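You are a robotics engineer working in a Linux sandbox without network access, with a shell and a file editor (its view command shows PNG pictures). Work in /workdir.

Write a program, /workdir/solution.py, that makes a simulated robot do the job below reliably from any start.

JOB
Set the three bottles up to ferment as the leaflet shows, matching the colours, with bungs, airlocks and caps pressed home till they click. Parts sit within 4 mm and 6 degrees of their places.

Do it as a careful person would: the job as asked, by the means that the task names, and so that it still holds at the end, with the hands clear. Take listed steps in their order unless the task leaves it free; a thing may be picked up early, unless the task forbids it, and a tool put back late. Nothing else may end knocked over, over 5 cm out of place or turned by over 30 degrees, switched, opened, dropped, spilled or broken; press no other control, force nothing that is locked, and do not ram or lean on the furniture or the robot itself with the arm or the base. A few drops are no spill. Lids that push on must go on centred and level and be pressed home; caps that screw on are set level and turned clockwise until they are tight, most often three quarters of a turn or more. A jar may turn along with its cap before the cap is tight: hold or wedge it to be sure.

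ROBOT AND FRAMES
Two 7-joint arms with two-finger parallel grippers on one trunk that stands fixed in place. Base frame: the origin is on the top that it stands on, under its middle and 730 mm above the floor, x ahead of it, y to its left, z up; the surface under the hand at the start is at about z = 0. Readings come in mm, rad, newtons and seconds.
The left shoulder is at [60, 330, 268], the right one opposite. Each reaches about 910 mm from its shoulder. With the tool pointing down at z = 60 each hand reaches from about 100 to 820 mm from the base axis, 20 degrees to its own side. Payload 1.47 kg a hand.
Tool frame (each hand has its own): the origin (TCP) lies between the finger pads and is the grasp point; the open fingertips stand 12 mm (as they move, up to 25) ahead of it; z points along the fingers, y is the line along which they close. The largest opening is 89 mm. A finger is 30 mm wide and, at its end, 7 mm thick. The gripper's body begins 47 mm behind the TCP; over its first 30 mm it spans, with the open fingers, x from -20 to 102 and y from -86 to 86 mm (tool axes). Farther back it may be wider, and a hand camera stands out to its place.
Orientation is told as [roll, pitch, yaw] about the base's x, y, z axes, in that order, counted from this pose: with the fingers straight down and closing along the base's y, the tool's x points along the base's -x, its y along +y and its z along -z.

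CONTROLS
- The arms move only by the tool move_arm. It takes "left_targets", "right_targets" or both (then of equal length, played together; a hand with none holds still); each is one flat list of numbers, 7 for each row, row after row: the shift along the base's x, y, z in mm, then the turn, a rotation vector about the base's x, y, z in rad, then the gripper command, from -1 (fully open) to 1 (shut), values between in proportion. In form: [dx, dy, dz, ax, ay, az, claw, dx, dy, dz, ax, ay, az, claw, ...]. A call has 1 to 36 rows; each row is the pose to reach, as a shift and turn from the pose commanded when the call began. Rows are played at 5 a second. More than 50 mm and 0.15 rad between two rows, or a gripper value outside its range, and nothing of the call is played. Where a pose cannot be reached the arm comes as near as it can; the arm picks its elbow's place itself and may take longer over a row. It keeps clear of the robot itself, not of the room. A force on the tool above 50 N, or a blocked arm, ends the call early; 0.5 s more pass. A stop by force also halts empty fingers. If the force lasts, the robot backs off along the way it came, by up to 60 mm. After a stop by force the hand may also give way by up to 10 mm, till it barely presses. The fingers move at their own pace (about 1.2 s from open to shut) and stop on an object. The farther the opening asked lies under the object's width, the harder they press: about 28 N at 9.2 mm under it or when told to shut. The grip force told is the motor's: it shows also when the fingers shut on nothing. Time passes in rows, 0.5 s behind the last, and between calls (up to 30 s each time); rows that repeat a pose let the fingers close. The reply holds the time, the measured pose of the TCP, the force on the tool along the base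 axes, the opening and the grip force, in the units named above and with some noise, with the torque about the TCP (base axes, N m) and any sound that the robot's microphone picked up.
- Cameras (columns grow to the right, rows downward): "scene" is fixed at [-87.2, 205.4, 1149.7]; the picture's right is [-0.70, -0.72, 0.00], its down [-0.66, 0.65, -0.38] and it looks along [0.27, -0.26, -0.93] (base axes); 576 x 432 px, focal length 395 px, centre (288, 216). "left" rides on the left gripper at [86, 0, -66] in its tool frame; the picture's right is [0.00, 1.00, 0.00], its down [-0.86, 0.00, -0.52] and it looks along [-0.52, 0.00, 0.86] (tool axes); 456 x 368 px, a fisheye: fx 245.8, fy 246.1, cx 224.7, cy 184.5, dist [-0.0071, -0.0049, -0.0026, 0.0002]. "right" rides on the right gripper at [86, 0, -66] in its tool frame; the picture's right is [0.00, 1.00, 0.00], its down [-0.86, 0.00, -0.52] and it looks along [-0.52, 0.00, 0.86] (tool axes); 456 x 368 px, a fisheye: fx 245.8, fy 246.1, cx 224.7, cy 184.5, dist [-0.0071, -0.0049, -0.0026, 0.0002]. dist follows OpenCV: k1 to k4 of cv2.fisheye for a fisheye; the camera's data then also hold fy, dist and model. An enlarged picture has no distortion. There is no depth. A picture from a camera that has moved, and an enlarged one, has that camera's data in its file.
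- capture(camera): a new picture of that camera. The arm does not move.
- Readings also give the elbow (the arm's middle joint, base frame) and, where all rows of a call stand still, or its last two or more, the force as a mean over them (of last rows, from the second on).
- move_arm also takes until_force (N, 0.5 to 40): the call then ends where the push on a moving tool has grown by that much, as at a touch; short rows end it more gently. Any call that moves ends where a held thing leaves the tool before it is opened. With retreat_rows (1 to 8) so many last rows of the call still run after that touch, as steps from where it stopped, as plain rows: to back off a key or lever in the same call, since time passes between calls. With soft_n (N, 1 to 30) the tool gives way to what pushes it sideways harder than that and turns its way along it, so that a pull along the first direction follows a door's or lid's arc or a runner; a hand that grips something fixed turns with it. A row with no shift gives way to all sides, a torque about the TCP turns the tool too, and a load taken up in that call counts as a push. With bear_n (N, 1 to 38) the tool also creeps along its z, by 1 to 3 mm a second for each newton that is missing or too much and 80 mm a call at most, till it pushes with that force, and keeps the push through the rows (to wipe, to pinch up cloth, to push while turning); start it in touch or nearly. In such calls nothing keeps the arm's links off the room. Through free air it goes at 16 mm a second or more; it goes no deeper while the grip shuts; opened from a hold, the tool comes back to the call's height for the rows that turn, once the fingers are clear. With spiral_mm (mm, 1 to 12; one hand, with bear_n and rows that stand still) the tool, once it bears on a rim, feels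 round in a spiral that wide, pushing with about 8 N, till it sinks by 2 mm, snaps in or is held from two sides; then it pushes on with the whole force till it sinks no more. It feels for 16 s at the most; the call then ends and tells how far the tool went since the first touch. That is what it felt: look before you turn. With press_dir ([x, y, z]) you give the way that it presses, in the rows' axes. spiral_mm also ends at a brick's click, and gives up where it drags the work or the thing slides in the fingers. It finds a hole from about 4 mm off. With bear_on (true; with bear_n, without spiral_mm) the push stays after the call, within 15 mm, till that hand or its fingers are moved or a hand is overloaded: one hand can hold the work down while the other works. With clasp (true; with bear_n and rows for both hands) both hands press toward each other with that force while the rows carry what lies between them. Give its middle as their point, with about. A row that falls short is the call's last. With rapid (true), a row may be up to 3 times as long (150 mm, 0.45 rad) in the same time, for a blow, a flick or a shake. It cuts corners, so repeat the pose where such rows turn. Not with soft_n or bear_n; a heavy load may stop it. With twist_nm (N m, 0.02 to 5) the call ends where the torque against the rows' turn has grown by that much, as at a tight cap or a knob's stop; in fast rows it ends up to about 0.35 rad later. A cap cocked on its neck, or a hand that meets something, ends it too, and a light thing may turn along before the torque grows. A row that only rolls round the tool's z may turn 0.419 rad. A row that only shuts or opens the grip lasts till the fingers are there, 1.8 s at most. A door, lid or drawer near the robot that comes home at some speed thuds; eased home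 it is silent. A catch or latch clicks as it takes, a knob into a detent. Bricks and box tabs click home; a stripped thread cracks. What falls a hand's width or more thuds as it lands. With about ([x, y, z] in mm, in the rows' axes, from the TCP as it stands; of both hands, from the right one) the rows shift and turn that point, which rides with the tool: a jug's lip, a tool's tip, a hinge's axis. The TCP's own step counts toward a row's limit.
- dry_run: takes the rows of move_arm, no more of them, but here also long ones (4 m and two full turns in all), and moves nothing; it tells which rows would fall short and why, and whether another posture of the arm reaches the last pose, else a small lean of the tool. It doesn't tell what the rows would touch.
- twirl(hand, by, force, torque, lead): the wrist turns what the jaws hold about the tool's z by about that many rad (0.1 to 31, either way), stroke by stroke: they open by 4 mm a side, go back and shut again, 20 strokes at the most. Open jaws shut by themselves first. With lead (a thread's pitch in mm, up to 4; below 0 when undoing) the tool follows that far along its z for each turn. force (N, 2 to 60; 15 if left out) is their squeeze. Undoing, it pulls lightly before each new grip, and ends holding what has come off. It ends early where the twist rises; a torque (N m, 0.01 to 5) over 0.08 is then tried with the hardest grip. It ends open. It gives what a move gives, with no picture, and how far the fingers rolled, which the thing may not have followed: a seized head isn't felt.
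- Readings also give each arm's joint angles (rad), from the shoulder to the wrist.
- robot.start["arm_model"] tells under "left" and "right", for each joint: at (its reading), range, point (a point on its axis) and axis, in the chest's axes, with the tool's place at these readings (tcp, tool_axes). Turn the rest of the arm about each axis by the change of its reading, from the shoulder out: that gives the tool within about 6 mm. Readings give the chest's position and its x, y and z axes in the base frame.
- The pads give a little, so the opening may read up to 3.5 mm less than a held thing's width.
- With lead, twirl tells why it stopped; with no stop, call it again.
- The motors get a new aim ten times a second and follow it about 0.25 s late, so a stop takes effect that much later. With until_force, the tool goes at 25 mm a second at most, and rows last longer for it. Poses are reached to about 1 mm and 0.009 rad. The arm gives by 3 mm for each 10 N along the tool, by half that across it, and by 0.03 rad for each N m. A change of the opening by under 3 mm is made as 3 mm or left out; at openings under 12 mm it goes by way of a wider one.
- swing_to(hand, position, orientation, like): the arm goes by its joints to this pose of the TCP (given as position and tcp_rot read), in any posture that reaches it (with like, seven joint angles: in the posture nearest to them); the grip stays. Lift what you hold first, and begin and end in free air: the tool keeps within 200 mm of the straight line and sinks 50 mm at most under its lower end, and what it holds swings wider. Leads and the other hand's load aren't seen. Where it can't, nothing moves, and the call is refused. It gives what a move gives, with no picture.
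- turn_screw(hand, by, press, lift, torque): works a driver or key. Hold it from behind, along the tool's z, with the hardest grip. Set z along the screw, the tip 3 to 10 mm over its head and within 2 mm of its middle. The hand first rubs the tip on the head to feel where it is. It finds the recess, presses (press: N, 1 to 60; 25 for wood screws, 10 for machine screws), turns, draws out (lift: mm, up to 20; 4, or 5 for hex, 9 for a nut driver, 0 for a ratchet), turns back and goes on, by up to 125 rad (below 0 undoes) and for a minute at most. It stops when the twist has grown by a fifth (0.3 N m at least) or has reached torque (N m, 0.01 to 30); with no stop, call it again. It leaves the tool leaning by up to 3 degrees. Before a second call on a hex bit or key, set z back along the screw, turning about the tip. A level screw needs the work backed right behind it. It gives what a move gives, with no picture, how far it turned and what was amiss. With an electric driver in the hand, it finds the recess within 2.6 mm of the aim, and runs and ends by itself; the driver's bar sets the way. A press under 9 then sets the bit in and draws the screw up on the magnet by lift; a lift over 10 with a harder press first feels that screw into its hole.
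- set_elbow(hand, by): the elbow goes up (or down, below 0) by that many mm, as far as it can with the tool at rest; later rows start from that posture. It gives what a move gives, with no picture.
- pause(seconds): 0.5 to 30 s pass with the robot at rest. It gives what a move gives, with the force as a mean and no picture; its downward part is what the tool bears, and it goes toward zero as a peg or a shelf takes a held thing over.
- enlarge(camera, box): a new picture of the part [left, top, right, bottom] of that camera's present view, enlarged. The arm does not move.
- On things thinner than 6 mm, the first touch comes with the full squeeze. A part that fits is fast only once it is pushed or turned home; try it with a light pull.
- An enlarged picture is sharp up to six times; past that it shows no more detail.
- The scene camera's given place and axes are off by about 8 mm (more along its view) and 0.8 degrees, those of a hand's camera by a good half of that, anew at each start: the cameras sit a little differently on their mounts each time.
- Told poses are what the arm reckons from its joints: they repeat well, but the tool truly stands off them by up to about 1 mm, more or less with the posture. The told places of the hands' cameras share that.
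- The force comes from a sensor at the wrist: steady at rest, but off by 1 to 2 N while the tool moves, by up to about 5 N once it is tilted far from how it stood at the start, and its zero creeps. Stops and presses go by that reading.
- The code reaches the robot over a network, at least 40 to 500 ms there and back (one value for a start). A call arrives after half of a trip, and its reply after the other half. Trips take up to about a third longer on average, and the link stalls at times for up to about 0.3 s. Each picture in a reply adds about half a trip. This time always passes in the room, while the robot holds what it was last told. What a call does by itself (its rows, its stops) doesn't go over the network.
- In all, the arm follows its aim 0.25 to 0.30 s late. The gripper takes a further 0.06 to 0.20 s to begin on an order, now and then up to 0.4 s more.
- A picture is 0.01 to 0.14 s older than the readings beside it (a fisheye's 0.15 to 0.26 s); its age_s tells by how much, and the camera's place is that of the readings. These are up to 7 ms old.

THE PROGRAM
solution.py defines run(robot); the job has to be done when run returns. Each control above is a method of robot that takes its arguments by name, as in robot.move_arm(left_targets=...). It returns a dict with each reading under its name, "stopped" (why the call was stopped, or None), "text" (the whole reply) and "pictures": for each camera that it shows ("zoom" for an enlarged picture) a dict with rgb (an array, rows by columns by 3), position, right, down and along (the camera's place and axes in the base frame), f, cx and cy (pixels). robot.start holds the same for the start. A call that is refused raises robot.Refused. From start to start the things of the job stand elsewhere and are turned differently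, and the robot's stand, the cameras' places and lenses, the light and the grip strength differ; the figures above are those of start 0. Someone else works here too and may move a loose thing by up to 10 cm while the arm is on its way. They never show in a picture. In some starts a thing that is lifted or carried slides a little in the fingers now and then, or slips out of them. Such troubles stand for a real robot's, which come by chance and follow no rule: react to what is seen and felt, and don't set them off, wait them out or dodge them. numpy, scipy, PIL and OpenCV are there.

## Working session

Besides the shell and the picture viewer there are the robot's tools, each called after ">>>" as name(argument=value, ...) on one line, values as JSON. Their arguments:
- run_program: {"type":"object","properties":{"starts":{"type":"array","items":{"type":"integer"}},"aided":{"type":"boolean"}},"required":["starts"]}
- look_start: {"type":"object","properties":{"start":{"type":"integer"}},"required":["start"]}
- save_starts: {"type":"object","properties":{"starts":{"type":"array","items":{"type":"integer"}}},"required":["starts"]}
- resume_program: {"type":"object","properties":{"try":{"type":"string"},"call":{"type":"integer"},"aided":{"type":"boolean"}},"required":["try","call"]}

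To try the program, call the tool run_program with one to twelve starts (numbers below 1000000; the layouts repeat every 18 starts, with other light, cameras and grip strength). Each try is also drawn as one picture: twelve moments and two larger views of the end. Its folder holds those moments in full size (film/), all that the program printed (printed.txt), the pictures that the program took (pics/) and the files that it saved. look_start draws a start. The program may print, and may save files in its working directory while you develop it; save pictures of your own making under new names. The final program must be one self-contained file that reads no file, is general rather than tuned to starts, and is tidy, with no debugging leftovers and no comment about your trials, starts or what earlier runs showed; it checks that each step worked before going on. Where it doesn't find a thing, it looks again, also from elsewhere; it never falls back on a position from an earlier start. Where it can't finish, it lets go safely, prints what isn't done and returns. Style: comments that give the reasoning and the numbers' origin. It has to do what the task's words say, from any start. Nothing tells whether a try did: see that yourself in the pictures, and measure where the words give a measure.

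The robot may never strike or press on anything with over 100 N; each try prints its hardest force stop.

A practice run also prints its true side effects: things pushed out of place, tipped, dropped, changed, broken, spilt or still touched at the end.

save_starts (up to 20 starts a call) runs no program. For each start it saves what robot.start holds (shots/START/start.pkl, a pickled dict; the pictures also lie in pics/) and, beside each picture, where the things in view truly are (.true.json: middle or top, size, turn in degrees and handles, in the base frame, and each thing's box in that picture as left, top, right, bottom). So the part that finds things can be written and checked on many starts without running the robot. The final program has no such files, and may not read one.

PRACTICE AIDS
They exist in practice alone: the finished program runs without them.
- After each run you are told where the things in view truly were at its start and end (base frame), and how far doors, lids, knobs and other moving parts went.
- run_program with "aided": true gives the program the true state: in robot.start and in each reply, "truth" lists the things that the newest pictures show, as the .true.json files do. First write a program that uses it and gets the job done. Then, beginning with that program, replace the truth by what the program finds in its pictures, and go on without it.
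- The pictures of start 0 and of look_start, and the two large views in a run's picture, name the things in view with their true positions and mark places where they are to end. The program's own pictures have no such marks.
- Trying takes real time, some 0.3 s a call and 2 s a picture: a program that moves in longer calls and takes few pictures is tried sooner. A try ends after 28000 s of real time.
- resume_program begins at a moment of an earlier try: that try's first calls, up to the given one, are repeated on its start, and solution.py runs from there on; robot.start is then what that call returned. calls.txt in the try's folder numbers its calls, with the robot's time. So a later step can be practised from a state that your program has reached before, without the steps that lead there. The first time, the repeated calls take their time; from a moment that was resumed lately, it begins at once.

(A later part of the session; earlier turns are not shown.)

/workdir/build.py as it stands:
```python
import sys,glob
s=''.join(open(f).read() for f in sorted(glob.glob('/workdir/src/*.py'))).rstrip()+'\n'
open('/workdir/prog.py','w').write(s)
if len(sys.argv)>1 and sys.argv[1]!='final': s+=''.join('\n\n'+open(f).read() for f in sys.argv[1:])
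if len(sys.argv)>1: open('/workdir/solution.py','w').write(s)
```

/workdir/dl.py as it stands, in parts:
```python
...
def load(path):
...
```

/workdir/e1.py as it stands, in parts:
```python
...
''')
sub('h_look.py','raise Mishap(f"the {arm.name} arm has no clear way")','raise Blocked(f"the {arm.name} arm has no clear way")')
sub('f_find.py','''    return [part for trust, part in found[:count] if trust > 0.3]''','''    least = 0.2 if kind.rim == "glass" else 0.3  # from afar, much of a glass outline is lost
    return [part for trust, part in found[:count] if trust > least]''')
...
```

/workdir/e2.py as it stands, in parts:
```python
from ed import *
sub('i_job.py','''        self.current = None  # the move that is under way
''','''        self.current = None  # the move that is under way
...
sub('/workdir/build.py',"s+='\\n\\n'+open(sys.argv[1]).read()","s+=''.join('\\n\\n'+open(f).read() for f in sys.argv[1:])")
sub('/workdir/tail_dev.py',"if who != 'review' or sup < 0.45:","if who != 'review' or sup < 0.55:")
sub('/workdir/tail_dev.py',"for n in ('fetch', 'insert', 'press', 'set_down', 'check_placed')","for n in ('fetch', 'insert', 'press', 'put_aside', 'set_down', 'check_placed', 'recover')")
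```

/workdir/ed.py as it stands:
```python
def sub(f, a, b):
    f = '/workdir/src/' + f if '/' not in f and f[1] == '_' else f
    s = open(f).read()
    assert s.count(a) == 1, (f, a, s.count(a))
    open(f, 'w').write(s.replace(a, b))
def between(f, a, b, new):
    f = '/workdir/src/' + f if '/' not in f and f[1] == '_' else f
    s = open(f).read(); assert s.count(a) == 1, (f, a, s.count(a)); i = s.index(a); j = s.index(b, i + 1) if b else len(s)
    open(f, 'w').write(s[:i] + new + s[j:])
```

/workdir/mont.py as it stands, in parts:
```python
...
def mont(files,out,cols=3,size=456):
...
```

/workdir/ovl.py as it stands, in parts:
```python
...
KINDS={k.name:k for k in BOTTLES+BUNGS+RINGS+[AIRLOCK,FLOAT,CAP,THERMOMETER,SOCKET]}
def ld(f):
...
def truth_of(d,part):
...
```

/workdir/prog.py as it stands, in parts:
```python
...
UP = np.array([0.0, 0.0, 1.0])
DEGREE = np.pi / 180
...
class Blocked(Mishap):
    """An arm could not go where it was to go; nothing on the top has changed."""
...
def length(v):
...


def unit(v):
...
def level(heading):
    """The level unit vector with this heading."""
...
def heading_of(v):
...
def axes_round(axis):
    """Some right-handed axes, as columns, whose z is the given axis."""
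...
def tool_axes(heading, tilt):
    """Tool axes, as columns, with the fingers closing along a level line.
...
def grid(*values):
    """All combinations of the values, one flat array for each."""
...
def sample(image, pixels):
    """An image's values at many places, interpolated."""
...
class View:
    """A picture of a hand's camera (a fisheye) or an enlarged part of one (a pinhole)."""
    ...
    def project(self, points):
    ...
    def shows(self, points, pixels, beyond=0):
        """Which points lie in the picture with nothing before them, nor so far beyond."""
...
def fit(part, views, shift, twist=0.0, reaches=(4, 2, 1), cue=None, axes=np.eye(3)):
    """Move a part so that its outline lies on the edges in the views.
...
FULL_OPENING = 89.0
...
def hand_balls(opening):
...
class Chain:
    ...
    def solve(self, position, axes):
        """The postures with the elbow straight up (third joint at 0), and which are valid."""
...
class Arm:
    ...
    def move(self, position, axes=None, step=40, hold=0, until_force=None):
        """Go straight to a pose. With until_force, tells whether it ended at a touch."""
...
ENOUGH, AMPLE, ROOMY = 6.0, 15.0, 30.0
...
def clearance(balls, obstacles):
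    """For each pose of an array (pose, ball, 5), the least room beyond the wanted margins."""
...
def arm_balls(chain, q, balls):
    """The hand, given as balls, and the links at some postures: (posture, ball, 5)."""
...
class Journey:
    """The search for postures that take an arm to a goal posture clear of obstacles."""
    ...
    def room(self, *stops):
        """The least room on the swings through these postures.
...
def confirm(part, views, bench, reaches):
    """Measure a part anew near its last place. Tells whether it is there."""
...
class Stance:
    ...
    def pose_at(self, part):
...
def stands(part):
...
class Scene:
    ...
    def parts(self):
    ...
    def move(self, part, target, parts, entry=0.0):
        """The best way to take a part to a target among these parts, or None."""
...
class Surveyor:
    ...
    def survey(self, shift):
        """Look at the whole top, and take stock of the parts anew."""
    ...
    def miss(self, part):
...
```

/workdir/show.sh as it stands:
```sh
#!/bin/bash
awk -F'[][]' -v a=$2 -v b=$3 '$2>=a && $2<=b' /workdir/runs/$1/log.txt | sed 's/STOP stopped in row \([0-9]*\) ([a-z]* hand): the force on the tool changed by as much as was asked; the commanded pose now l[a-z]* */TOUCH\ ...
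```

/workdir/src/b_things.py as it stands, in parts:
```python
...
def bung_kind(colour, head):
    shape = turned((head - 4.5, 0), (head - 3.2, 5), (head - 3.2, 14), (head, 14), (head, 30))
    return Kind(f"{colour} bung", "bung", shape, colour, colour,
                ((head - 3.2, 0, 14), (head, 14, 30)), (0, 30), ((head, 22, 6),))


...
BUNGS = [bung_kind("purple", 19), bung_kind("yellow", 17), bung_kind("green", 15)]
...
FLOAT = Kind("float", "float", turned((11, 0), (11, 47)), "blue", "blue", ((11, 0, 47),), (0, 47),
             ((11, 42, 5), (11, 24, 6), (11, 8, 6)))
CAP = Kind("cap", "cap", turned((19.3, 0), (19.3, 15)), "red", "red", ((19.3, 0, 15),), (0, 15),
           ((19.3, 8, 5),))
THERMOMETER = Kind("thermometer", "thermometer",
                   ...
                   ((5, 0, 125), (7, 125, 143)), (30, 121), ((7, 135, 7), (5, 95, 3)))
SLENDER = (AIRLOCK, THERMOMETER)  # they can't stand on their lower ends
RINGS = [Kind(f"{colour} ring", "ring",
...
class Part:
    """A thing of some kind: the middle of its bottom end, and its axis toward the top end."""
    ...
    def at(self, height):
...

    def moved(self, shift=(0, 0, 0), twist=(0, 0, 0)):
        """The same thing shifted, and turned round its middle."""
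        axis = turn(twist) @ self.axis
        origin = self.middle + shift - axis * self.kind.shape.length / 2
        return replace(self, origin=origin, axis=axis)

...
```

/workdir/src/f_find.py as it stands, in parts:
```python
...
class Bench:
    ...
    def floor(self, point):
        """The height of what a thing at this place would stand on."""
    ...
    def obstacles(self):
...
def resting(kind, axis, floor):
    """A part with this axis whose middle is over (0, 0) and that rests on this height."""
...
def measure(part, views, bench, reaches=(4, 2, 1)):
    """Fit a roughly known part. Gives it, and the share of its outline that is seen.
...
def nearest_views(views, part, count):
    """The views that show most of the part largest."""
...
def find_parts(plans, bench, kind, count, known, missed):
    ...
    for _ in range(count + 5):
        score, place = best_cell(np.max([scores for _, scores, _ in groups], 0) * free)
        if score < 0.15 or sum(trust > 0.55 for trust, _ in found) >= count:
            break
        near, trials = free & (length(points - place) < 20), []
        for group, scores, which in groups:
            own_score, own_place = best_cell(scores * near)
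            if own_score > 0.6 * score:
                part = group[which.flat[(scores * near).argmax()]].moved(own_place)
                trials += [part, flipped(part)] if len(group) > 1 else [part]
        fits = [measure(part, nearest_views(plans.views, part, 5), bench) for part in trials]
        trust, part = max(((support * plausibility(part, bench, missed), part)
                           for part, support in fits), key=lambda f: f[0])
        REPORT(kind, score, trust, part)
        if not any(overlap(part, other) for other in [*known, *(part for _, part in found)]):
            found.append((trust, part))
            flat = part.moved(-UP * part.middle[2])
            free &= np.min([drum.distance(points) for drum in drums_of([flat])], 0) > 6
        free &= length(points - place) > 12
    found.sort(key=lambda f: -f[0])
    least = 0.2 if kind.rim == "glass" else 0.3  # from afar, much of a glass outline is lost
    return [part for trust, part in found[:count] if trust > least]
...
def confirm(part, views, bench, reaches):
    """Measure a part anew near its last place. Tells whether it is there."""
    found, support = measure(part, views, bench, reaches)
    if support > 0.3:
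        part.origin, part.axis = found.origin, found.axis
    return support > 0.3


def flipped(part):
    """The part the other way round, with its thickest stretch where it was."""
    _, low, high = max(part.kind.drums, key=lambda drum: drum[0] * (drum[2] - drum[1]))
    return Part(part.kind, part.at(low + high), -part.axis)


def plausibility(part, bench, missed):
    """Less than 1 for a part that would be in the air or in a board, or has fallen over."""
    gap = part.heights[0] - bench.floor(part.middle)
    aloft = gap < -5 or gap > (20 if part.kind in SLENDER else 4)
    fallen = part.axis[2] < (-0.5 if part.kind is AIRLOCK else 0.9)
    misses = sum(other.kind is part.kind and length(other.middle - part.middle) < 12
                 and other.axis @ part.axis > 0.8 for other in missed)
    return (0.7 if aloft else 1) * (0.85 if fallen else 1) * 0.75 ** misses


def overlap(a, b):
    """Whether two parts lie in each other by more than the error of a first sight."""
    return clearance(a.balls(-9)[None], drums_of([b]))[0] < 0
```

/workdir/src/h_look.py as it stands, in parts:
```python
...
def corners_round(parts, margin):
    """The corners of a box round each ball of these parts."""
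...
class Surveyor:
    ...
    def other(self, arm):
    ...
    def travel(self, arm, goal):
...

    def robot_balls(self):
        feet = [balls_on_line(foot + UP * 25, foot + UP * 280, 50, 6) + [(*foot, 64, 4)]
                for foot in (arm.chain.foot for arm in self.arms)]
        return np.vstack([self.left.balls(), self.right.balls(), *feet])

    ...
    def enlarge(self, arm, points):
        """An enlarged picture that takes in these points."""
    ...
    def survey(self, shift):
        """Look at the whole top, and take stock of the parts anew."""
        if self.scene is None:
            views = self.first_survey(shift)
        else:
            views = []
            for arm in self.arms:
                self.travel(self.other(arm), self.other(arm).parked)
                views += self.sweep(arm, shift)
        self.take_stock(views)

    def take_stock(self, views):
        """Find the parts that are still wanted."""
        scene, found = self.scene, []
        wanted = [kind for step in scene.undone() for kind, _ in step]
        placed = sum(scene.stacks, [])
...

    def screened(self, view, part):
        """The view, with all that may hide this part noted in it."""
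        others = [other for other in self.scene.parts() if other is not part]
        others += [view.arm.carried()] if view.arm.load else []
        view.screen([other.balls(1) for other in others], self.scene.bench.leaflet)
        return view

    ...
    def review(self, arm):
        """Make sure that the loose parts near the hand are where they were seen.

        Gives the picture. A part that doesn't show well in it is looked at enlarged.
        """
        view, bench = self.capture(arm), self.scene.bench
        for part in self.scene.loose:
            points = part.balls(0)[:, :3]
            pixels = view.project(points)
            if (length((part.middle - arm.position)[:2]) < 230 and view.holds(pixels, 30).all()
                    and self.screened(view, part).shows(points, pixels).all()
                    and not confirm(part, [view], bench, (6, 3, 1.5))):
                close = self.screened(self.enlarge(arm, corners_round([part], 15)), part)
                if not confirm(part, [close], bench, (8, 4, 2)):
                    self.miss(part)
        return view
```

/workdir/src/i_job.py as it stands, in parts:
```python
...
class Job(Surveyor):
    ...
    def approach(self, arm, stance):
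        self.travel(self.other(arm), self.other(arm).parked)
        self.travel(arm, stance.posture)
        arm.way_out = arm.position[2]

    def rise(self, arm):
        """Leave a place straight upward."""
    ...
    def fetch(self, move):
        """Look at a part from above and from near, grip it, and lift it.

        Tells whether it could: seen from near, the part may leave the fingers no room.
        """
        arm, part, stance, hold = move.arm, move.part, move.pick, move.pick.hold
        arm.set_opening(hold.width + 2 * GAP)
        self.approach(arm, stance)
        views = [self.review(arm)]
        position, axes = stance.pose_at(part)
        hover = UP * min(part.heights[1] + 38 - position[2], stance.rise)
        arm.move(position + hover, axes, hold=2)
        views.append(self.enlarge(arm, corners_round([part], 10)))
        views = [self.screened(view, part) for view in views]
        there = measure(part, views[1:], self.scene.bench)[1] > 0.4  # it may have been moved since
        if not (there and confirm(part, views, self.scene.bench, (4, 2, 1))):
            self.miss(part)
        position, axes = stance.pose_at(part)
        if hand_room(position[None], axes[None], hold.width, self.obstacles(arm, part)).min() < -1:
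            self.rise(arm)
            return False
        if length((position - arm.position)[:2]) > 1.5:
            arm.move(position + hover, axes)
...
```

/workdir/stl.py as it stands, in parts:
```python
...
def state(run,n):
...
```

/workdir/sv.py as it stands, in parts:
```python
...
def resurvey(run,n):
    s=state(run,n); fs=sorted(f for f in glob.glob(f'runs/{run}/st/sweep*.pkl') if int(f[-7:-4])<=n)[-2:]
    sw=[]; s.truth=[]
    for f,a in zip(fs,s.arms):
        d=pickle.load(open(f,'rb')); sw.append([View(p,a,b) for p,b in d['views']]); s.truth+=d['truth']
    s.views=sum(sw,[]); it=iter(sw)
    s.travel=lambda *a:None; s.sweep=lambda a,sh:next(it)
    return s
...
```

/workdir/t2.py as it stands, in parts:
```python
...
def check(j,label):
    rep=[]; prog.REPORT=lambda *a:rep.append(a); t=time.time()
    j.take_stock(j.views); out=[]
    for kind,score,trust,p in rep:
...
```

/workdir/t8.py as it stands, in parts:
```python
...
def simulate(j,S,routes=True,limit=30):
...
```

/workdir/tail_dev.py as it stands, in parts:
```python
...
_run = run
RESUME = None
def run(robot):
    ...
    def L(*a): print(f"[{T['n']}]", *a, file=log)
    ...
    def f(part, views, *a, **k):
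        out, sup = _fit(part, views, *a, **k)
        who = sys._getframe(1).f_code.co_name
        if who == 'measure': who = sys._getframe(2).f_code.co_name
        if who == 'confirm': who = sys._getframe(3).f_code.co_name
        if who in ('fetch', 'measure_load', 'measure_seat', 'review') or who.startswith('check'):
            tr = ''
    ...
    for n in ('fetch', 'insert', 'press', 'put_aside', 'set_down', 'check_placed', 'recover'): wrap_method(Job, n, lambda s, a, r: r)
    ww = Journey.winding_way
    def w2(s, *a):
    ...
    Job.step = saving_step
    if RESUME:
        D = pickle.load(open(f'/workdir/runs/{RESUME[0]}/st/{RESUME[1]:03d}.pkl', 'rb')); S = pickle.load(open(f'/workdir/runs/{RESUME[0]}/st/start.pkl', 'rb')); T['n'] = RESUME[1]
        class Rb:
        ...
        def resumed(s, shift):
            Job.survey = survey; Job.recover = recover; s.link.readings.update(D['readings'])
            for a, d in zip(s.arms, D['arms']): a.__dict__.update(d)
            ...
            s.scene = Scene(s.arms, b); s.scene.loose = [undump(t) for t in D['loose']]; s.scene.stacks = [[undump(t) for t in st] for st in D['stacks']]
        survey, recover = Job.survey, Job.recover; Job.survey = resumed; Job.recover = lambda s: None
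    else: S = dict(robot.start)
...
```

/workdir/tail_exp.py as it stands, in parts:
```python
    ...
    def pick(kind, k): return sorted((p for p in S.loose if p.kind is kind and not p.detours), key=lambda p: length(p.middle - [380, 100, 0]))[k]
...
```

>>> run_program(starts=[300,303], aided=true)

```text
start 300: the program ran to its end; ended at 674 s after 453 calls; force stops 0; side effects: none; picture: runs/021_start300/film.png
truly, at the start (base frame, mm): plum wine bottle middle [543.0, 202.0, 75.0], turned -22.0 degrees; airlock float middle [465.0, 119.0, 24.0], turned -124.0 degrees; cider bottle middle [502.0, 488.0, 75.0], turned -92.0 degrees; airlock float middle [108.0, -60.0, 24.0], turned -124.0 degrees; gooseberry wine bottle middle [241.0, 385.0, 75.0], turned -43.0 degrees; airlock float middle [212.0, 230.0, 24.0], turned 79.0 degrees; thermometer middle [335.0, -216.0, 84.0], turned -86.0 degrees; purple bung middle [352.0, 504.0, 15.0], turned 158.0 degrees; airlock middle [487.0, 55.0, 16.0], turned 41.0 degrees; dust cap middle [149.0, -173.0, 8.0], turned -15.0 degrees; yellow bung middle [307.0, 183.0, 15.0], turned -65.0 degrees; airlock middle [471.0, -89.0, 16.0], turned 120.0 degrees; dust cap middle [165.0, 84.0, 8.0], turned -141.0 degrees; green bung middle [288.0, 116.0, 15.0], turned 58.0 degrees; airlock middle [500.0, -33.0, 16.0], turned 174.0 degrees; dust cap middle [478.0, -284.0, 8.0], turned 129.0 degrees
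truly, at the end (base frame, mm): plum wine bottle middle [543.0, 202.0, 75.0], turned -22.0 degrees; airlock float middle [570.0, 330.0, 11.0], turned 142.0 degrees; cider bottle middle [502.0, 488.0, 75.0], turned -92.0 degrees; airlock float middle [108.0, -60.0, 24.0], turned -124.0 degrees; gooseberry wine bottle middle [241.0, 385.0, 75.0], turned -43.0 degrees; airlock float middle [198.0, 229.0, 11.0], turned -176.0 degrees; thermometer middle [421.0, -368.0, 6.0], turned -149.0 degrees; purple bung middle [344.0, 506.0, 18.0], turned -7.0 degrees; airlock middle [487.0, 55.0, 16.0], turned 41.0 degrees; dust cap middle [149.0, -173.0, 8.0], turned -15.0 degrees; yellow bung middle [196.0, -20.0, 15.0], turned -15.0 degrees; airlock middle [471.0, -89.0, 16.0], turned 120.0 degrees; dust cap middle [173.0, 93.0, 20.0], turned 75.0 degrees; green bung middle [288.0, 116.0, 15.0], turned 58.0 degrees; airlock middle [500.0, -33.0, 16.0], turned 174.0 degrees; dust cap middle [478.0, -284.0, 8.0], turned 129.0 degrees
float 1 10.5
float 1 9.0
float 2 None
cap 1 18.5
cap 2 None
purple bung 1 13.0
yellow bung 1 10.7
yellow bung 2 33.5
thermometer 1 9.3

start 303: the program ran to its end; ended at 713 s after 419 calls; force stops 0; side effects: none; picture: runs/021_start303/film.png
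truly, at the start (base frame, mm): plum wine bottle middle [254.0, 399.0, 75.0], turned 58.0 degrees; airlock float middle [54.0, -77.0, 24.0], turned -68.0 degrees; cider bottle middle [191.0, 67.0, 75.0], turned 141.0 degrees; airlock float middle [252.0, -229.0, 24.0], turned 179.0 degrees; gooseberry wine bottle middle [484.0, 65.0, 75.0], turned -98.0 degrees; airlock float middle [162.0, -78.0, 24.0], turned -49.0 degrees; thermometer middle [327.0, -417.0, 84.0], turned -95.0 degrees; purple bung middle [426.0, -60.0, 15.0], turned 106.0 degrees; airlock middle [242.0, -160.0, 16.0], turned -133.0 degrees; dust cap middle [463.0, -267.0, 8.0], turned 155.0 degrees; yellow bung middle [393.0, 367.0, 15.0], turned 159.0 degrees; airlock middle [393.0, 32.0, 34.0], turned 143.0 degrees; dust cap middle [226.0, -77.0, 8.0], turned 177.0 degrees; green bung middle [552.0, 164.0, 15.0], turned -175.0 degrees; airlock middle [355.0, -457.0, 16.0], turned -126.0 degrees; dust cap middle [243.0, -324.0, 8.0], turned 99.0 degrees
truly, at the end (base frame, mm): plum wine bottle middle [254.0, 399.0, 75.0], turned 58.0 degrees; airlock float middle [54.0, -77.0, 24.0], turned -68.0 degrees; cider bottle middle [190.0, 66.0, 75.0], turned 144.0 degrees; airlock float middle [171.0, -221.0, 11.0], turned -45.0 degrees; gooseberry wine bottle middle [484.0, 65.0, 75.0], turned -98.0 degrees; airlock float middle [170.0, 205.0, 11.0], turned 93.0 degrees; thermometer middle [469.0, -521.0, 6.0], turned -161.0 degrees; purple bung middle [495.0, 254.0, 18.0], turned 132.0 degrees; airlock middle [242.0, -160.0, 16.0], turned -133.0 degrees; dust cap middle [463.0, -267.0, 8.0], turned 155.0 degrees; yellow bung middle [445.0, 405.0, 15.0], turned -15.0 degrees; airlock middle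 [393.0, 32.0, 34.0], turned 143.0 degrees; dust cap middle [226.0, -77.0, 8.0], turned 177.0 degrees; green bung middle [552.0, 164.0, 15.0], turned -175.0 degrees; airlock middle [355.0, -457.0, 16.0], turned -132.0 degrees; dust cap middle [243.0, -324.0, 8.0], turned 99.0 degrees
float 1 11.7
float 1 9.6
float 2 None
cap 1 None
purple bung 1 15.7
yellow bung 1 8.8
yellow bung 2 32.7
thermometer 1 9.2
```

```bash
cd /workdir; python3 - <<'E'
import pickle,cv2
from mont import mont
ims=[]
for r in ('300','303'):
    S=pickle.load(open(f'runs/021_start{r}/shots.pkl','rb'))
    print([(s[0],s[1][:8]) for s in S][::4])
    for s in S:
        if s[1] in('float','cap'): ims.append(s[4]['rgb'][...,::-1].copy())
mont(ims[:32],'v/m.png',8,170)
E
```

```text
[(1, 'float'), (0, 'float'), (1, 'float'), (0, 'cap'), (1, 'cap'), (1, 'purple b'), (0, 'yellow b'), (1, 'yellow b'), (2, 'yellow b'), (1, 'thermome')]
[(1, 'float'), (0, 'float'), (1, 'float'), (0, 'cap'), (1, 'purple b'), (0, 'yellow b'), (1, 'yellow b'), (2, 'yellow b'), (1, 'thermome')]
```

View /workdir/v/m.png

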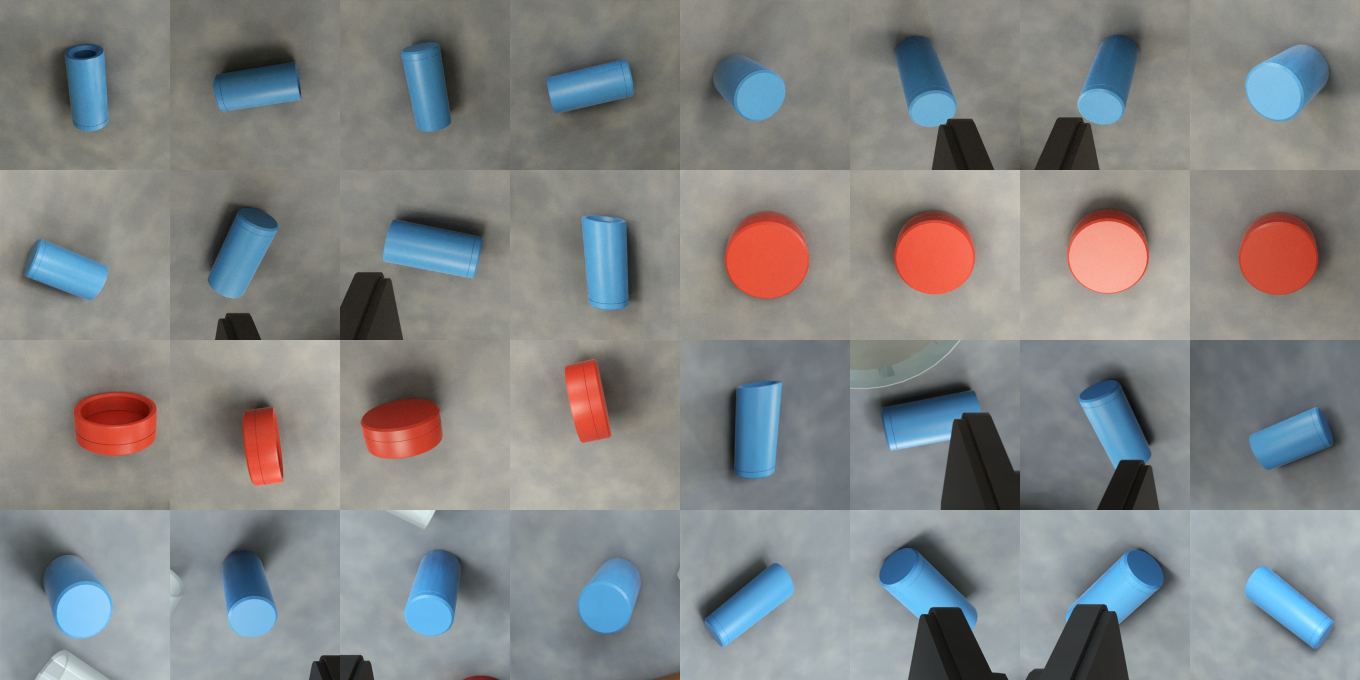

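```bash
cd /workdir; cat > tw.py <<'E'
import pickle,glob,sys
last=None
for f in sorted(glob.glob(f'runs/{sys.argv[1]}/ov/*.pkl')):
    t=[(x['centre'],x['yaw']) for x in pickle.load(open(f,'rb'))['truth'] if sys.argv[2] in x['name']]
    if t and t!=last: print(f.split('/')[-1],t); last=t
E
python3 tw.py 021_start303 cider; grep "==" runs/021_start303/log.txt | cut -c1-60 | sed -n 2,12p
```

```text
118_fetch_float.pkl [([191.0, 67.0, 75.0], 141.0)]
175_fetch_float.pkl [([190.0, 66.0, 75.0], 144.0)]
[122] == fetch 28s True
[131] == set_down 9s None
[131] == put_aside 20s None
[179] == fetch 19s True
[187] == set_down 7s None
[187] == put_aside 14s None
[225] == fetch 22s True
[234] == set_down 8s None
[234] == put_aside 17s None
[276] == fetch 15s True
[288] == set_down 8s None
```

```bash
cd /workdir; ./show.sh 021_start303 122 175 120 | grep -v "FIT\|move \[0. 0. 0.\]" | cut -c1-110 | head -50
```

```text
[122] == fetch 28s True
[123] L swing to [234.7 165.4 330. ] at [235. 166. 330.2] w=21.6 g=23.2 F=[-0.3, 0.1, 0.1] 
[124] L swing to [191.5 206.1 133.5] at [191.9 205.8 133.4] w=21.6 g=22.2 F=[-0.4, 0.3, 0.3] 
[128] L move [ -0.4 0.3 -66.3] uf=4 at [191.4 205.7 67.8] w=21.6 g=22.8 F=[-0.1, 0.3, 0.6] 
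[129] L move [ 0.2 0.4 -39.6] uf=4 at [191.6 206.4 31.9] w=21.6 g=23.0 F=[0.3, 0.7, 1.5] TOUCH10 
[131] L move [ 0. 0. 101.6] at [191.3 206.6 133.3] w=30.8 g=0.1 F=[-0.4, 0.0, 0.2] 
[131] == set_down 9s None
[131] == put_aside 20s None
[133] L swing to [235.2 165.9 330. ] at [235.9 165.6 330.5] w=60.1 g=0.0 F=[0.2, 0.2, 0.2] 
[134] L swing to [207.3 115.7 150. ] at [207.9 115.9 149.9] w=59.6 g=0.0 F=[0.7, 1.0, 0.6] 
[137] L swing to [208.5 115.9 330. ] at [209. 115.6 330.7] w=60.1 g=0.1 F=[0.0, 0.4, -0.1] 
[138] L swing to [207.3 115.7 150. ] at [207.7 115.6 149.6] w=60.1 g=0.0 F=[0.1, 0.3, 0.0] 
[141] L swing to [208. 115.8 330. ] at [208.2 115.5 330.6] w=60.1 g=0.0 F=[0.3, 0.3, 0.0] 
[142] L swing to [207.3 115.6 150. ] at [208. 114.8 151.3] w=62.4 g=0.6 F=[-0.1, -0.2, 3.5] 
[145] L swing to [207.9 115.1 330. ] at [208.1 114.8 329.4] w=60.1 g=0.1 F=[0.1, 0.4, -0.2] 
[146] L swing to [207.3 115.7 150. ] at [208.1 115.5 149.5] w=60.1 g=0.0 F=[0.3, 0.5, 0.5] 
[150] L swing to [347.5 242.3 250.4] at [348.1 242.2 251.1] w=60.1 g=0.0 F=[0.0, 0.4, 0.1] 
[151] L swing to [376.6 454.8 350.2] at [377.2 454.9 350.6] w=60.1 g=0.1 F=[0.3, 0.4, 0.2] 
[152] L swing to [250.1 659.1 450. ] at [249.5 659.1 450.1] w=60.1 g=0.0 F=[0.5, 0.3, -0.3] 
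[153] R swing to [ 314.5 -346.1 315. ] at [ 314.1 -345.6 314.8] w=60.1 g=0.1 F=[0.4, -0.3, -0.2] 
[154] R swing to [ 290.3 -209.3 150. ] at [ 289.5 -209.5 149.7] w=60.1 g=0.1 F=[0.1, -0.3, -0.3] 
[157] R swing to [ 290.4 -209.3 150. ] at [ 290.3 -209.4 150.3] w=60.1 g=0.1 F=[0.2, 0.0, -0.4] 
[160] R swing to [ 290.4 -209.2 150. ] at [ 290.1 -209.5 149.8] w=60.1 g=0.1 F=[0.3, 0.0, -0.3] 
[163] R swing to [ 290.3 -209.2 150. ] at [ 290.2 -209.4 149.5] w=60.1 g=0.0 F=[0.3, 0.0, -0.3] 
[167] R swing to [ 314.7 -346.3 315.2] at [ 314.5 -346.5 315.5] w=60.1 g=0.0 F=[0.5, -0.1, -0.5] 
[168] R swing to [ 264.9 -473.4 480. ] at [ 265.3 -473.7 480.4] w=60.1 g=0.0 F=[0.2, -0.5, -0.7] 
[169] L swing to [486.6 453.7 367.6] at [485.6 454.7 367.4] w=30.8 g=0.0 F=[0.4, 0.1, 0.1] 
[170] L swing to [510.2 94.4 284.9] at [510.5 95.2 285.3] w=30.8 g=0.1 F=[0.0, -0.2, 0.0] 
[171] L swing to [ 242.2 -212.2 202.2] at [ 242.4 -211.7 202.7] w=30.8 g=0.0 F=[0.0, 0.9, -0.5] 
[174] L move [ -0. 0. -117.5] at [ 242.4 -212.2 84.8] w=30.8 g=0.1 F=[-0.2, 1.0, -1.1] 
```

```bash
cd /workdir; cat > e3.py <<'E'
from ed import *
sub('f_find.py','''def plausibility(part''','''def unevenness(part, view):
    """How uneven the face at a part's top end looks, beyond the even slope that glare has."""
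    shape = part.kind.shape
    radius, angle = grid(np.linspace(0.2, 0.85, 8) * shape.radius, np.arange(0, 360, 15) * DEGREE)
    face = level(angle) * radius[:, None]
    points = part.at(shape.length) + face @ axes_round(part.axis).T
    pixels = view.project(points)
    shown = view.shows(points, pixels)
    if shown.mean() < 0.7:
        return 0.0
    light, terms = sample(view.image, pixels[shown]).sum(1), face[shown] + UP
    return np.std(light - terms @ np.linalg.lstsq(terms, light, rcond=None)[0]) / light.mean()


def plausibility(part''')
sub('b_things.py','((11, 42, 5), (11, 24, 6), (11, 8, 6))','((11, 42, 5), (11, 23.5, 6), (11, 5, 5))')
sub('b_things.py','((19.3, 8, 5),)','((19.3, 7.5, 4.5),)')
sub('b_things.py','(0, 30), ((head, 22, 6),))','(0, 30),\n                ((head, 22, 6), (head - 3.2, 8, 4)))')
E
python3 e3.py; python3 build.py; cat > t19.py <<'E'
from ovl import *
for r in ('300','303'):
    S=pickle.load(open(f'runs/021_start{r}/shots.pkl','rb'))
    for i in range(0,len(S),4):
        lab,name,o,a=S[i][:4]
        if name not in('float','cap'): continue
        vs=[]
        for s in S[i:i+4]:
            class A: mount=s[5]; grey=s[6]
            vs.append(View(s[4],A))
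        p,sup=fit(Part(KINDS[name],o,a),vs,(8,8,1),(0,0,0.3),(12,8,4,2,1))
        out=[]
        for e,nm in ((p,'closed'),(flipped(p),'open')):
            for v in vs:
                c=unit(v.eye-e.at(e.kind.shape.length))@e.axis
                if c>0.15: out.append(f"{nm} {c:.2f}:{unevenness(e,v):.3f}")
        print(r,name,lab,f"{sup:.2f}",*out)
u=[]
for f in glob.glob('runs/02[01]*/ov/*fetch_[fc][la]*.pkl'):
    d=ld(f)
    if stands(d['out']) and np.linalg.norm(d['out'].middle-truth_of(d,d['out'])[0])<5: u.append((round(unevenness(d['out'],d['views'][-1]),3),f[9:-4]))
print(len(u),sorted(u)[-5:])
E
export OMP_NUM_THREADS=1; python3 t19.py
```

```text
300 float 1 0.98 closed 0.20:0.042 open 0.40:0.249
300 float 0 0.95 closed 0.92:0.008 closed 0.73:0.011 closed 0.73:0.016 closed 0.92:0.007
300 float 1 0.97 closed 0.17:0.043 closed 0.38:0.022 open 0.17:0.123
300 cap 0 0.98 closed 0.91:0.011 closed 0.91:0.010 closed 0.91:0.008 closed 0.91:0.014
300 cap 1 0.97 closed 0.36:0.026 open 0.42:0.149
303 float 1 0.89 closed 0.36:0.056 closed 0.19:0.030
303 float 0 0.98 closed 0.94:0.004 closed 0.82:0.008 closed 0.82:0.006 closed 0.94:0.008
303 float 1 0.83 closed 0.55:0.011 closed 0.55:0.039
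303 cap 0 0.97 closed 0.93:0.006 closed 0.93:0.017 closed 0.93:0.006 closed 0.93:0.006
74 [(np.float64(0.057), 'start300/ov/167_fetch_float_b'), (np.float64(0.058), 'start202/ov/441_fetch_cap'), (np.float64(0.058), 'start202/ov/441_fetch_cap_b'), (np.float64(0.058), 'start205/ov/767_fetch_cap'), (np.float64(0.058), 'start215/ov/615_fetch_float_b')]
```

```bash
cd /workdir; cat > e4.py <<'E'
from ed import *
between('f_find.py','def flipped(part):','def plausibility(part','''def flipped(part):
    """The part the other way round; one that lies keeps its thickest stretch in place."""
    _, low, high = max(part.kind.drums, key=lambda drum: drum[0] * (drum[2] - drum[1]))
    origin = part.at(part.kind.shape.length if stands(part) else low + high)
    return replace(part, origin=origin, axis=-part.axis)


def looks_hollow(part, view):
    """Whether the top end of a float or cap is its open one; None if that is not in view.

    Beyond the even slope of glare, the light on a closed face varies by up to 6 %, and
    that in a bore by 12 % or more.
    """
    shape = part.kind.shape
    radius, angle = grid(np.linspace(0.2, 0.85, 8) * shape.radius, np.arange(0, 360, 15) * DEGREE)
    face = level(angle) * radius[:, None]
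    points = part.at(shape.length) + face @ axes_round(part.axis).T
    pixels = view.project(points)
    shown = view.shows(points, pixels)
    if shown.mean() < 0.7 or unit(view.eye - points[0]) @ part.axis < 0.3:
        return None
    light, terms = sample(view.image, pixels[shown]).sum(1), face[shown] + UP
    rest = light - terms @ np.linalg.lstsq(terms, light, rcond=None)[0]
    REPORT('hollow', part, rest.std() / light.mean())
    return rest.std() > 0.09 * light.mean()


def looks_reversed(part, view, bench):
    """Whether a near view shows the part the other way round."""
    if part.kind in HOLLOW:
        return looks_hollow(part, view)
    if stands(part) and part.kind not in BUNGS:
        return False
    return measure(flipped(part), [view], bench)[1] > measure(part, [view], bench)[1] + 0.05


''')
sub('b_things.py','''SLENDER = (''','''HOLLOW = (FLOAT, CAP)  # their outline is the same either way up
SLENDER = (''')
sub('h_look.py','''        self.take_stock(views)

''','''        self.take_stock(views)
        for k, part in enumerate(self.scene.loose):
            if part.kind in HOLLOW and not stands(part):
                self.scene.loose[k] = self.tell_ends(part)

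''')
sub('h_look.py','''    def screened(self''','''    def view_end(self, part):
        """An enlarged picture of a lying part's top end, 30 degrees from overhead."""
        headings = heading_of(part.axis) + np.array([0, -30, 30]) * DEGREE
        position = (part.middle + 150 * part.axis) * [1, 1, 0] + UP * 340
        for arm in sorted(self.arms, key=lambda arm: length(position - arm.chain.shoulder)):
            q, valid = arm.chain.solve(np.tile(position, (3, 1)), tool_axes(headings, 0))
            valid &= clearance(arm_balls(arm.chain, q, hand_balls(FULL_OPENING)),
                               self.scene.obstacles(arm, self.scene.parts())) > ENOUGH
            if valid.any() and length(position - arm.chain.shoulder) > 250:
                self.take_turn(arm, q[valid][0])
                return self.enlarge(arm, corners_round([part], 15))
        raise Blocked(f"no camera can look at the end of the {part.kind.name}")

    def tell_ends(self, part):
        """A lying float or cap the right way round, or upright if it only seemed to lie."""
        bench = self.scene.bench
        upright = resting(part.kind, UP, bench.floor(part.middle)).moved(part.middle * [1, 1, 0])
        for way in (part, flipped(part)):
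            with suppress(Blocked):
                view = self.screened(self.view_end(way), part)
                way, _ = max((measure(trial, [view], bench, (8, 4, 2, 1)) for trial in (way, upright)),
                             key=lambda found: found[1])
                if (hollow := looks_hollow(way, view)) is not None:
                    return flipped(way) if hollow else way
        return part

    def screened(self''')
sub('h_look.py','''    def robot_balls(self):''','''    def take_turn(self, arm, goal):
        """One arm at a time works over the top; the other waits at its side."""
        self.travel(self.other(arm), self.other(arm).parked)
        self.travel(arm, goal)

    def robot_balls(self):''')
sub('i_job.py','''        self.travel(self.other(arm), self.other(arm).parked)
        self.travel(arm, stance.posture)
''','''        self.take_turn(arm, stance.posture)
''')
sub('i_job.py','''        Tells whether it could: seen from near, the part may leave the fingers no room.
''','''        Tells whether it could: seen from near, the part may be the other way round, or
        leave the fingers no room.
''')
sub('i_job.py','''corners_round([part], 10)))
        views = [self''','''corners_round([part, flipped(part)], 10)))
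        views = [self''')
sub('i_job.py','''        there = measure(part, views[1:]''','''        if looks_reversed(part, views[1], self.scene.bench):
            print(f"the {part.kind.name} is the other way round")
            self.scene.loose[self.scene.loose.index(part)] = flipped(part)
            self.rise(arm)
            return False
        there = measure(part, views[1:]''')
sub('/workdir/tail_dev.py',"    ww = Journey.winding_way","""    global REPORT
    def REPORT(*a):
        if a[0] == 'hollow': L('  HOLLOW', a[1].kind.name, a[1].middle, a[1].axis, f'{a[2]:.3f}')
    ww = Journey.winding_way""")
E
python3 e4.py; python3 build.py; grep -n "def fetch" -A45 src/i_job.py | sed -n 8,32p; ls runs/021_start300/st runs/021_start303/st
```

```text
44-        arm.set_opening(hold.width + 2 * GAP)
45-        self.approach(arm, stance)
46-        views = [self.review(arm)]
47-        position, axes = stance.pose_at(part)
48-        hover = UP * min(part.heights[1] + 38 - position[2], stance.rise)
49-        arm.move(position + hover, axes, hold=2)
50-        views.append(self.enlarge(arm, corners_round([part, flipped(part)], 10)))
51-        views = [self.screened(view, part) for view in views]
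52-        if looks_reversed(part, views[1], self.scene.bench):
53-            print(f"the {part.kind.name} is the other way round")
54-            self.scene.loose[self.scene.loose.index(part)] = flipped(part)
55-            self.rise(arm)
56-            return False
57-        there = measure(part, views[1:], self.scene.bench)[1] > 0.4  # it may have been moved since
58-        if not (there and confirm(part, views, self.scene.bench, (4, 2, 1))):
59-            self.miss(part)
60-        position, axes = stance.pose_at(part)
61-        if hand_room(position[None], axes[None], hold.width, self.obstacles(arm, part)).min() < -1:
62-            self.rise(arm)
63-            return False
64-        if length((position - arm.position)[:2]) > 1.5:
65-            arm.move(position + hover, axes)
66-        if arm.move(position, axes, until_force=6):
67-            if arm.position[2] > position[2] + 2.5:
68-                raise Mishap(f"the fingers met something beside the {part.kind.name}")
runs/021_start300/st:
405.pkl
start.pkl
sweep433.pkl
sweep453.pkl

runs/021_start303/st:
371.pkl
start.pkl
sweep399.pkl
sweep419.pkl
```

```bash
cd /workdir; cat > e5.py <<'E'
from ed import *
between('i_job.py','        if looks_reversed(part, views[1]','        position, axes = stance.pose_at(part)\n        if hand_room','''        if measure(part, views[1:], bench)[1] < 0.4:  # it has been moved since
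            self.miss(part)
        if looks_reversed(part, views[1], bench):
            print(f"the {part.kind.name} is the other way round")
            self.scene.loose[self.scene.loose.index(part)] = flipped(part)
            self.rise(arm)
            return False
        confirm(part, views, bench, (4, 2, 1))
''')
sub('i_job.py','''move.pick, move.pick.hold
        arm.set_opening''','''move.pick, move.pick.hold
        bench = self.scene.bench
        arm.set_opening''')
sub('/workdir/tail_dev.py',"RESUME = None","RESUMES = []")
sub('/workdir/tail_dev.py',"    if RESUME:\n","""    RESUME = next((r for r in RESUMES if robot.start['t'] > 1 and abs(pickle.load(open(f'/workdir/runs/{r[0]}/st/{r[1]:03d}.pkl', 'rb'))['readings']['t'] - robot.start['t']) < 3), None)
    if RESUME:
""")
sub('/workdir/tail_dev.py',"Job.survey = survey; Job.recover = recover; s.link","Job.survey = survey; s.link")
sub('/workdir/tail_dev.py',"        survey, recover = Job.survey, Job.recover; Job.survey = resumed; Job.recover = lambda s: None","            if RESUME[2]: s.survey(0)\n        survey = Job.survey; Job.survey = resumed")
sub('/workdir/t2.py',"prog.REPORT=lambda *a:rep.append(a)","prog.REPORT=lambda *a:a[0]!='hollow' and rep.append(a)")
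E
python3 e5.py; python3 build.py; export OMP_NUM_THREADS=1; sed -i 's/^    s=state(run,n); fs=/    s=state(run,max(k for k in (int(f[-7:-4]) for f in glob.glob(f"runs\/{run}\/st\/[0-9]*.pkl")) if k<=n)); fs=/' sv.py; python3 t2.py 021_start300:453 021_start303:419 | cut -c1-900
cat > t20.py <<'E'
from t8 import *
from stl import state
for run,n in [a.split(':') for a in sys.argv[1:]]:
    j=state(run,int(n)); t=time.time()
    for p in j.scene.loose: p.detours=0; p.vetted=False
    print(run,*simulate(j,j.scene,limit=40),'%.0fs'%(time.time()-t),flush=True)
E
python3 t20.py 021_start300:405 & python3 t20.py 021_start303:371; wait
```

```text
021_start300:453 16/16 20s cid 0.66/0.58 goo 0.64/0.58 [WRONG purple bung 0.87/0.55 [-0.  2. -3.] at [344. 508.  15.] tilt 0/90] (ghost pur 0.31/0.25) (ghost pur 0.29/0.22) flo 0.86/0.54 air 0.83/0.49 air 0.76/0.51 (ghost air 0.62/0.26)
021_start303:419 16/16 17s plu 0.35/0.51 cid 0.44/0.56 yel 0.90/0.50 (ghost yel 0.56/0.31) (ghost yel 0.50/0.20) (ghost yel 0.45/0.21) air 0.85/0.57
021_start303 airL>(595,80,90):12/-15,-15h5 gooL>2:2 cidL>1:2 pluL>0:3 greL>2:3 purL>(520,205,0):12/-30,60h22 purL>0:3 yelL>(395,330,90):11/-30,60h8 yelL>1:16/60,-30h22 airL>1:8/45,-45 airR>2:9/45,-45 airR>0:11/45,-45 floL>0:9/-15,-15h42 floL>(295,330,0):15/-30,60h23.5 floL>1:6 floL>(195,-220,0):10/-30,60h42 floL>2:6/15,15h42 capL>0:3 capR>2:3 capL>1:5/15,15h7.5 theR>(445,-495,90):2h95 theR>3:16/60,-30h95 123s
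021_start300 cidL>1:2 pluL>0:2 gooL>2:4 greR>2:3 purL>0:15/60,-30 yelR>(195,-20,90):13/60,-30h8 yelR>1:16/60,-30h22 airL>0:8/45,-45 airR>2:8/50,-45 airR>(445,-95,90):4h50 airR>1:7/45,-45 floL>0:4 floR>(220,205,0):9/42,-45h42~0s floR>2:5 floL>(570,255,0):9/-30,60h42 floL>1:4 capR>2:3 capL>0:6/-15,-15h7.5 capR>(220,155,0):12/-30,60h7.5 capR>1:5/15,15h7.5 theR>(470,-195,90):2h95 theR>3:16/60,-30h95 158s
```

```bash
cd /workdir; cat > e6.py <<'E'
from ed import *
between('f_find.py','def looks_reversed(','def plausibility(part','''def recognise(trials, views, bench, missed=()):
    """The best of some guesses at a part, measured, and the trust in it.

    A squat part that fits only fairly is also tried in the other ways in which it may rest.
    """
    def rated(trial):
        part, support = measure(trial, views(trial), bench)
        return part, support * plausibility(part, bench, missed)

    part, trust = max(map(rated, trials), key=lambda found: found[1])
    others = []
    if part.kind in SLENDER and not stands(part):
        others = [flipped(part)]
    elif part.kind in (*BUNGS, *HOLLOW) and 0.2 < trust < 0.75:
        others = [resting(part.kind, axis, bench.floor(part.middle)).moved(part.middle * [1, 1, 0])
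                  for axis in (UP, -UP, *level(np.arange(0, 360, 30) * DEGREE))]
    other, better = max(map(rated, others), key=lambda found: found[1], default=(None, 0))
    return (other, better) if better > trust + 0.03 else (part, trust)


''')
sub('f_find.py','measure(trial, views(trial), bench)','measure(trial, nearest_views(views, trial, 5), bench)')
between('f_find.py','                part = group[which.flat','        REPORT(kind','''                trials.append(group[which.flat[(scores * near).argmax()]].moved(own_place))
        part, trust = recognise(trials, plans.views, bench, missed)
''')
between('i_job.py','        if measure(part, views[1:], bench)[1] < 0.4','        confirm(part, views','''        seen, trust = recognise([part], views[1:], bench)
        if trust < 0.35:  # it has been moved since
            self.miss(part)
        if seen.kind in HOLLOW and looks_hollow(seen, views[1]):
            seen = flipped(seen)
        if seen.axis @ part.axis < 0.7:
            print(f"the {part.kind.name} lies otherwise than it seemed")
            self.rise(arm)
            self.scene.loose[self.scene.loose.index(part)] = self.tell_ends(seen)
            return False
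''')
sub('h_look.py','''        for k, part in enumerate(self.scene.loose):
            if part.kind in HOLLOW and not stands(part):
                self.scene.loose[k] = self.tell_ends(part)
''','''        self.scene.loose = [self.tell_ends(part) for part in self.scene.loose]
''')
sub('h_look.py','''        """A lying float or cap the right way round, or upright if it only seemed to lie."""
        bench = self.scene.bench
        upright = resting(part.kind, UP, bench.floor(part.middle)).moved(part.middle * [1, 1, 0])
        for way in (part, flipped(part)):
            with suppress(Blocked):
                view = self.screened(self.view_end(way), part)
                way, _ = max((measure(trial, [view], bench, (8, 4, 2, 1)) for trial in (way, upright)),
                             key=lambda found: found[1])
                if (hollow := looks_hollow(way, view)) is not None:
                    return flipped(way) if hollow else way
        return part
''','''        """The part the right way round, which for a lying float or cap takes a look at an end."""
        for way in (part, flipped(part)) if part.kind in HOLLOW and not stands(part) else ():
            with suppress(Blocked):
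                view = self.screened(self.view_end(way), part)
                way, trust = recognise([way], [view], self.scene.bench)
                if trust > 0.35 and (hollow := looks_hollow(way, view)) is not None:
                    return flipped(way) if hollow else way
        return part
''')
sub('i_job.py','''            self.scene.loose[self.scene.loose.index(part)] = self.tell_ends(seen)
''','''            part.origin, part.axis = seen.origin, seen.axis
            self.tell_ends(part)
''')
sub('h_look.py','''        self.scene.loose = [self.tell_ends(part) for part in self.scene.loose]
''','''        for part in self.scene.loose:
            self.tell_ends(part)
''')
sub('h_look.py','''        """The part the right way round, which for a lying float or cap takes a look at an end."""''','''        """Find out which end of a lying float or cap is the open one."""''')
sub('h_look.py','''                    return flipped(way) if hollow else way
        return part
''','''                    part.take_pose(flipped(way) if hollow else way)
                    return
''')
sub('i_job.py','part.origin, part.axis = seen.origin, seen.axis','part.take_pose(seen)')
sub('f_find.py','part.origin, part.axis = found.origin, found.axis','part.take_pose(found)')
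sub('b_things.py','''    def moved(self''','''    def take_pose(self, other):
        self.origin, self.axis = other.origin, other.axis

    def moved(self''')
sub('/workdir/tail_dev.py',"        if who == 'confirm': who = sys._getframe(3).f_code.co_name","        if who == 'confirm': who = sys._getframe(3).f_code.co_name\n        if who == 'rated': who = sys._getframe(4).f_code.co_name if len(views) == 1 and k.get('_') is None and sys._getframe(3).f_locals.get('others') is None else ''")
sub('/workdir/tail_dev.py',"('fetch', 'measure_load', 'measure_seat', 'review')","('fetch', 'measure_load', 'measure_seat', 'review', 'tell_ends')")
sub('/workdir/tail_dev.py',"RESUMES = []","RESUMES = [('021_start300', 405, True), ('021_start303', 371, True)]")
E
python3 e6.py; python3 build.py tail_dev.py; export OMP_NUM_THREADS=1; (python3 t2.py 021_start300:453 021_start303:419 0 1 2 3 4 5 6 7 > v/a.txt & python3 t2.py 8 9 10 11 12 13 14 15 16 17 > v/b.txt; wait); cat v/a.txt v/b.txt | sed 's/(ghost [a-z]* [0-9.]*\/0\.[012][0-9]) *//g' | cut -c1-200
```

```text
021_start300:453 16/16 18s cid 0.66/0.58 goo 0.64/0.58 flo 0.86/0.58 air 0.83/0.49 air 0.76/0.51 
021_start303:419 16/16 20s plu 0.35/0.51 cid 0.44/0.56 yel 0.90/0.50 (ghost yel 0.56/0.31) air 0.85/0.57
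0 16/16 24s cid 0.62/0.56
1 16/16 22s goo 0.61/0.56
2 16/16 21s cid 0.74/0.33
3 16/16 22s goo 0.59/0.42
4 16/16 22s plu 0.34/0.37
5 16/16 20s goo 0.60/0.57 air 0.89/0.56
6 16/16 21s air 0.86/0.54 
7 15/16 23s cid 0.60/0.37
8 16/16 23s plu 0.39/0.50 cid 0.72/0.58
9 16/16 23s plu 0.18/0.42 goo 0.57/0.39
10 16/16 22s
11 16/16 23s cid 0.66/0.37 goo 0.61/0.35 air 0.83/0.57
12 16/16 23s goo 0.60/0.55
13 16/16 22s air 0.84/0.52
14 16/16 21s cid 0.68/0.56 air 0.91/0.57 air 0.88/0.59
15 16/16 21s plu 0.42/0.46
16 16/16 23s plu 0.36/0.32 cid 0.68/0.52 goo 0.65/0.53 air 0.80/0.51 air 0.78/0.52
17 16/16 22s cid 0.65/0.58 goo 0.58/0.42 air 0.91/0.57
```

>>> resume_program(try="021_start300", call=405, aided=true)

```text
start 300: the program crashed; ended at 632 s after 0 calls; force stops 0; side effects: none; picture: runs/022_start300/film.png
truly, at the start (base frame, mm): plum wine bottle middle [543.0, 202.0, 75.0], turned -22.0 degrees; airlock float middle [465.0, 119.0, 24.0], turned -124.0 degrees; cider bottle middle [502.0, 488.0, 75.0], turned -92.0 degrees; airlock float middle [108.0, -60.0, 24.0], turned -124.0 degrees; gooseberry wine bottle middle [241.0, 385.0, 75.0], turned -43.0 degrees; airlock float middle [212.0, 230.0, 24.0], turned 79.0 degrees; thermometer middle [335.0, -216.0, 84.0], turned -86.0 degrees; purple bung middle [352.0, 504.0, 15.0], turned 158.0 degrees; airlock middle [487.0, 55.0, 16.0], turned 41.0 degrees; dust cap middle [149.0, -173.0, 8.0], turned -15.0 degrees; yellow bung middle [307.0, 183.0, 15.0], turned -65.0 degrees; airlock middle [471.0, -89.0, 16.0], turned 120.0 degrees; dust cap middle [165.0, 84.0, 8.0], turned -141.0 degrees; green bung middle [288.0, 116.0, 15.0], turned 58.0 degrees; airlock middle [500.0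, -33.0, 16.0], turned 174.0 degrees; dust cap middle [478.0, -284.0, 8.0], turned 129.0 degrees
truly, at the end (base frame, mm): plum wine bottle middle [543.0, 202.0, 75.0], turned -22.0 degrees; airlock float middle [570.0, 330.0, 11.0], turned 142.0 degrees; cider bottle middle [502.0, 488.0, 75.0], turned -92.0 degrees; airlock float middle [108.0, -60.0, 24.0], turned -124.0 degrees; gooseberry wine bottle middle [241.0, 385.0, 75.0], turned -43.0 degrees; airlock float middle [196.0, 229.0, 11.0], turned -178.0 degrees; thermometer middle [421.0, -368.0, 6.0], turned -149.0 degrees; purple bung middle [343.0, 506.0, 18.0], turned -7.0 degrees; airlock middle [487.0, 55.0, 16.0], turned 41.0 degrees; dust cap middle [149.0, -173.0, 8.0], turned -15.0 degrees; yellow bung middle [196.0, -21.0, 15.0], turned -15.0 degrees; airlock middle [471.0, -89.0, 16.0], turned 120.0 degrees; dust cap middle [169.0, 76.0, 20.0], turned 75.0 degrees; green bung middle [288.0, 116.0, 15.0], turned 58.0 degrees; airlock middle [500.0, -33.0, 16.0], turned 174.0 degrees; dust cap middle [478.0, -284.0, 8.0], turned 129.0 degrees
Traceback (most recent call last):
  File "solution.py", line 2418, in run
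    try: _run(robot)
         ~~~~^^^^^^^
  File "solution.py", line 2311, in run
    job = Job(robot)
  File "solution.py", line 1975, in __init__
    super().__init__(robot)
    ~~~~~~~~~~~~~~~~^^^^^^^
  File "solution.py", line 1767, in __init__
    self.arms = self.left, self.right = Arm(self.link, "left"), Arm(self.link, "right")
                                        ~~~^^^^^^^^^^^^^^^^^^^
  File "solution.py", line 739, in __init__
    self.first_picture, self.first_pose = link.robot.start["pictures"][name], self.measured()
                                          ~~~~~~~~~~~~~~~~~~~~~~~~~~~~^^^^^^
KeyError: 'left'
```

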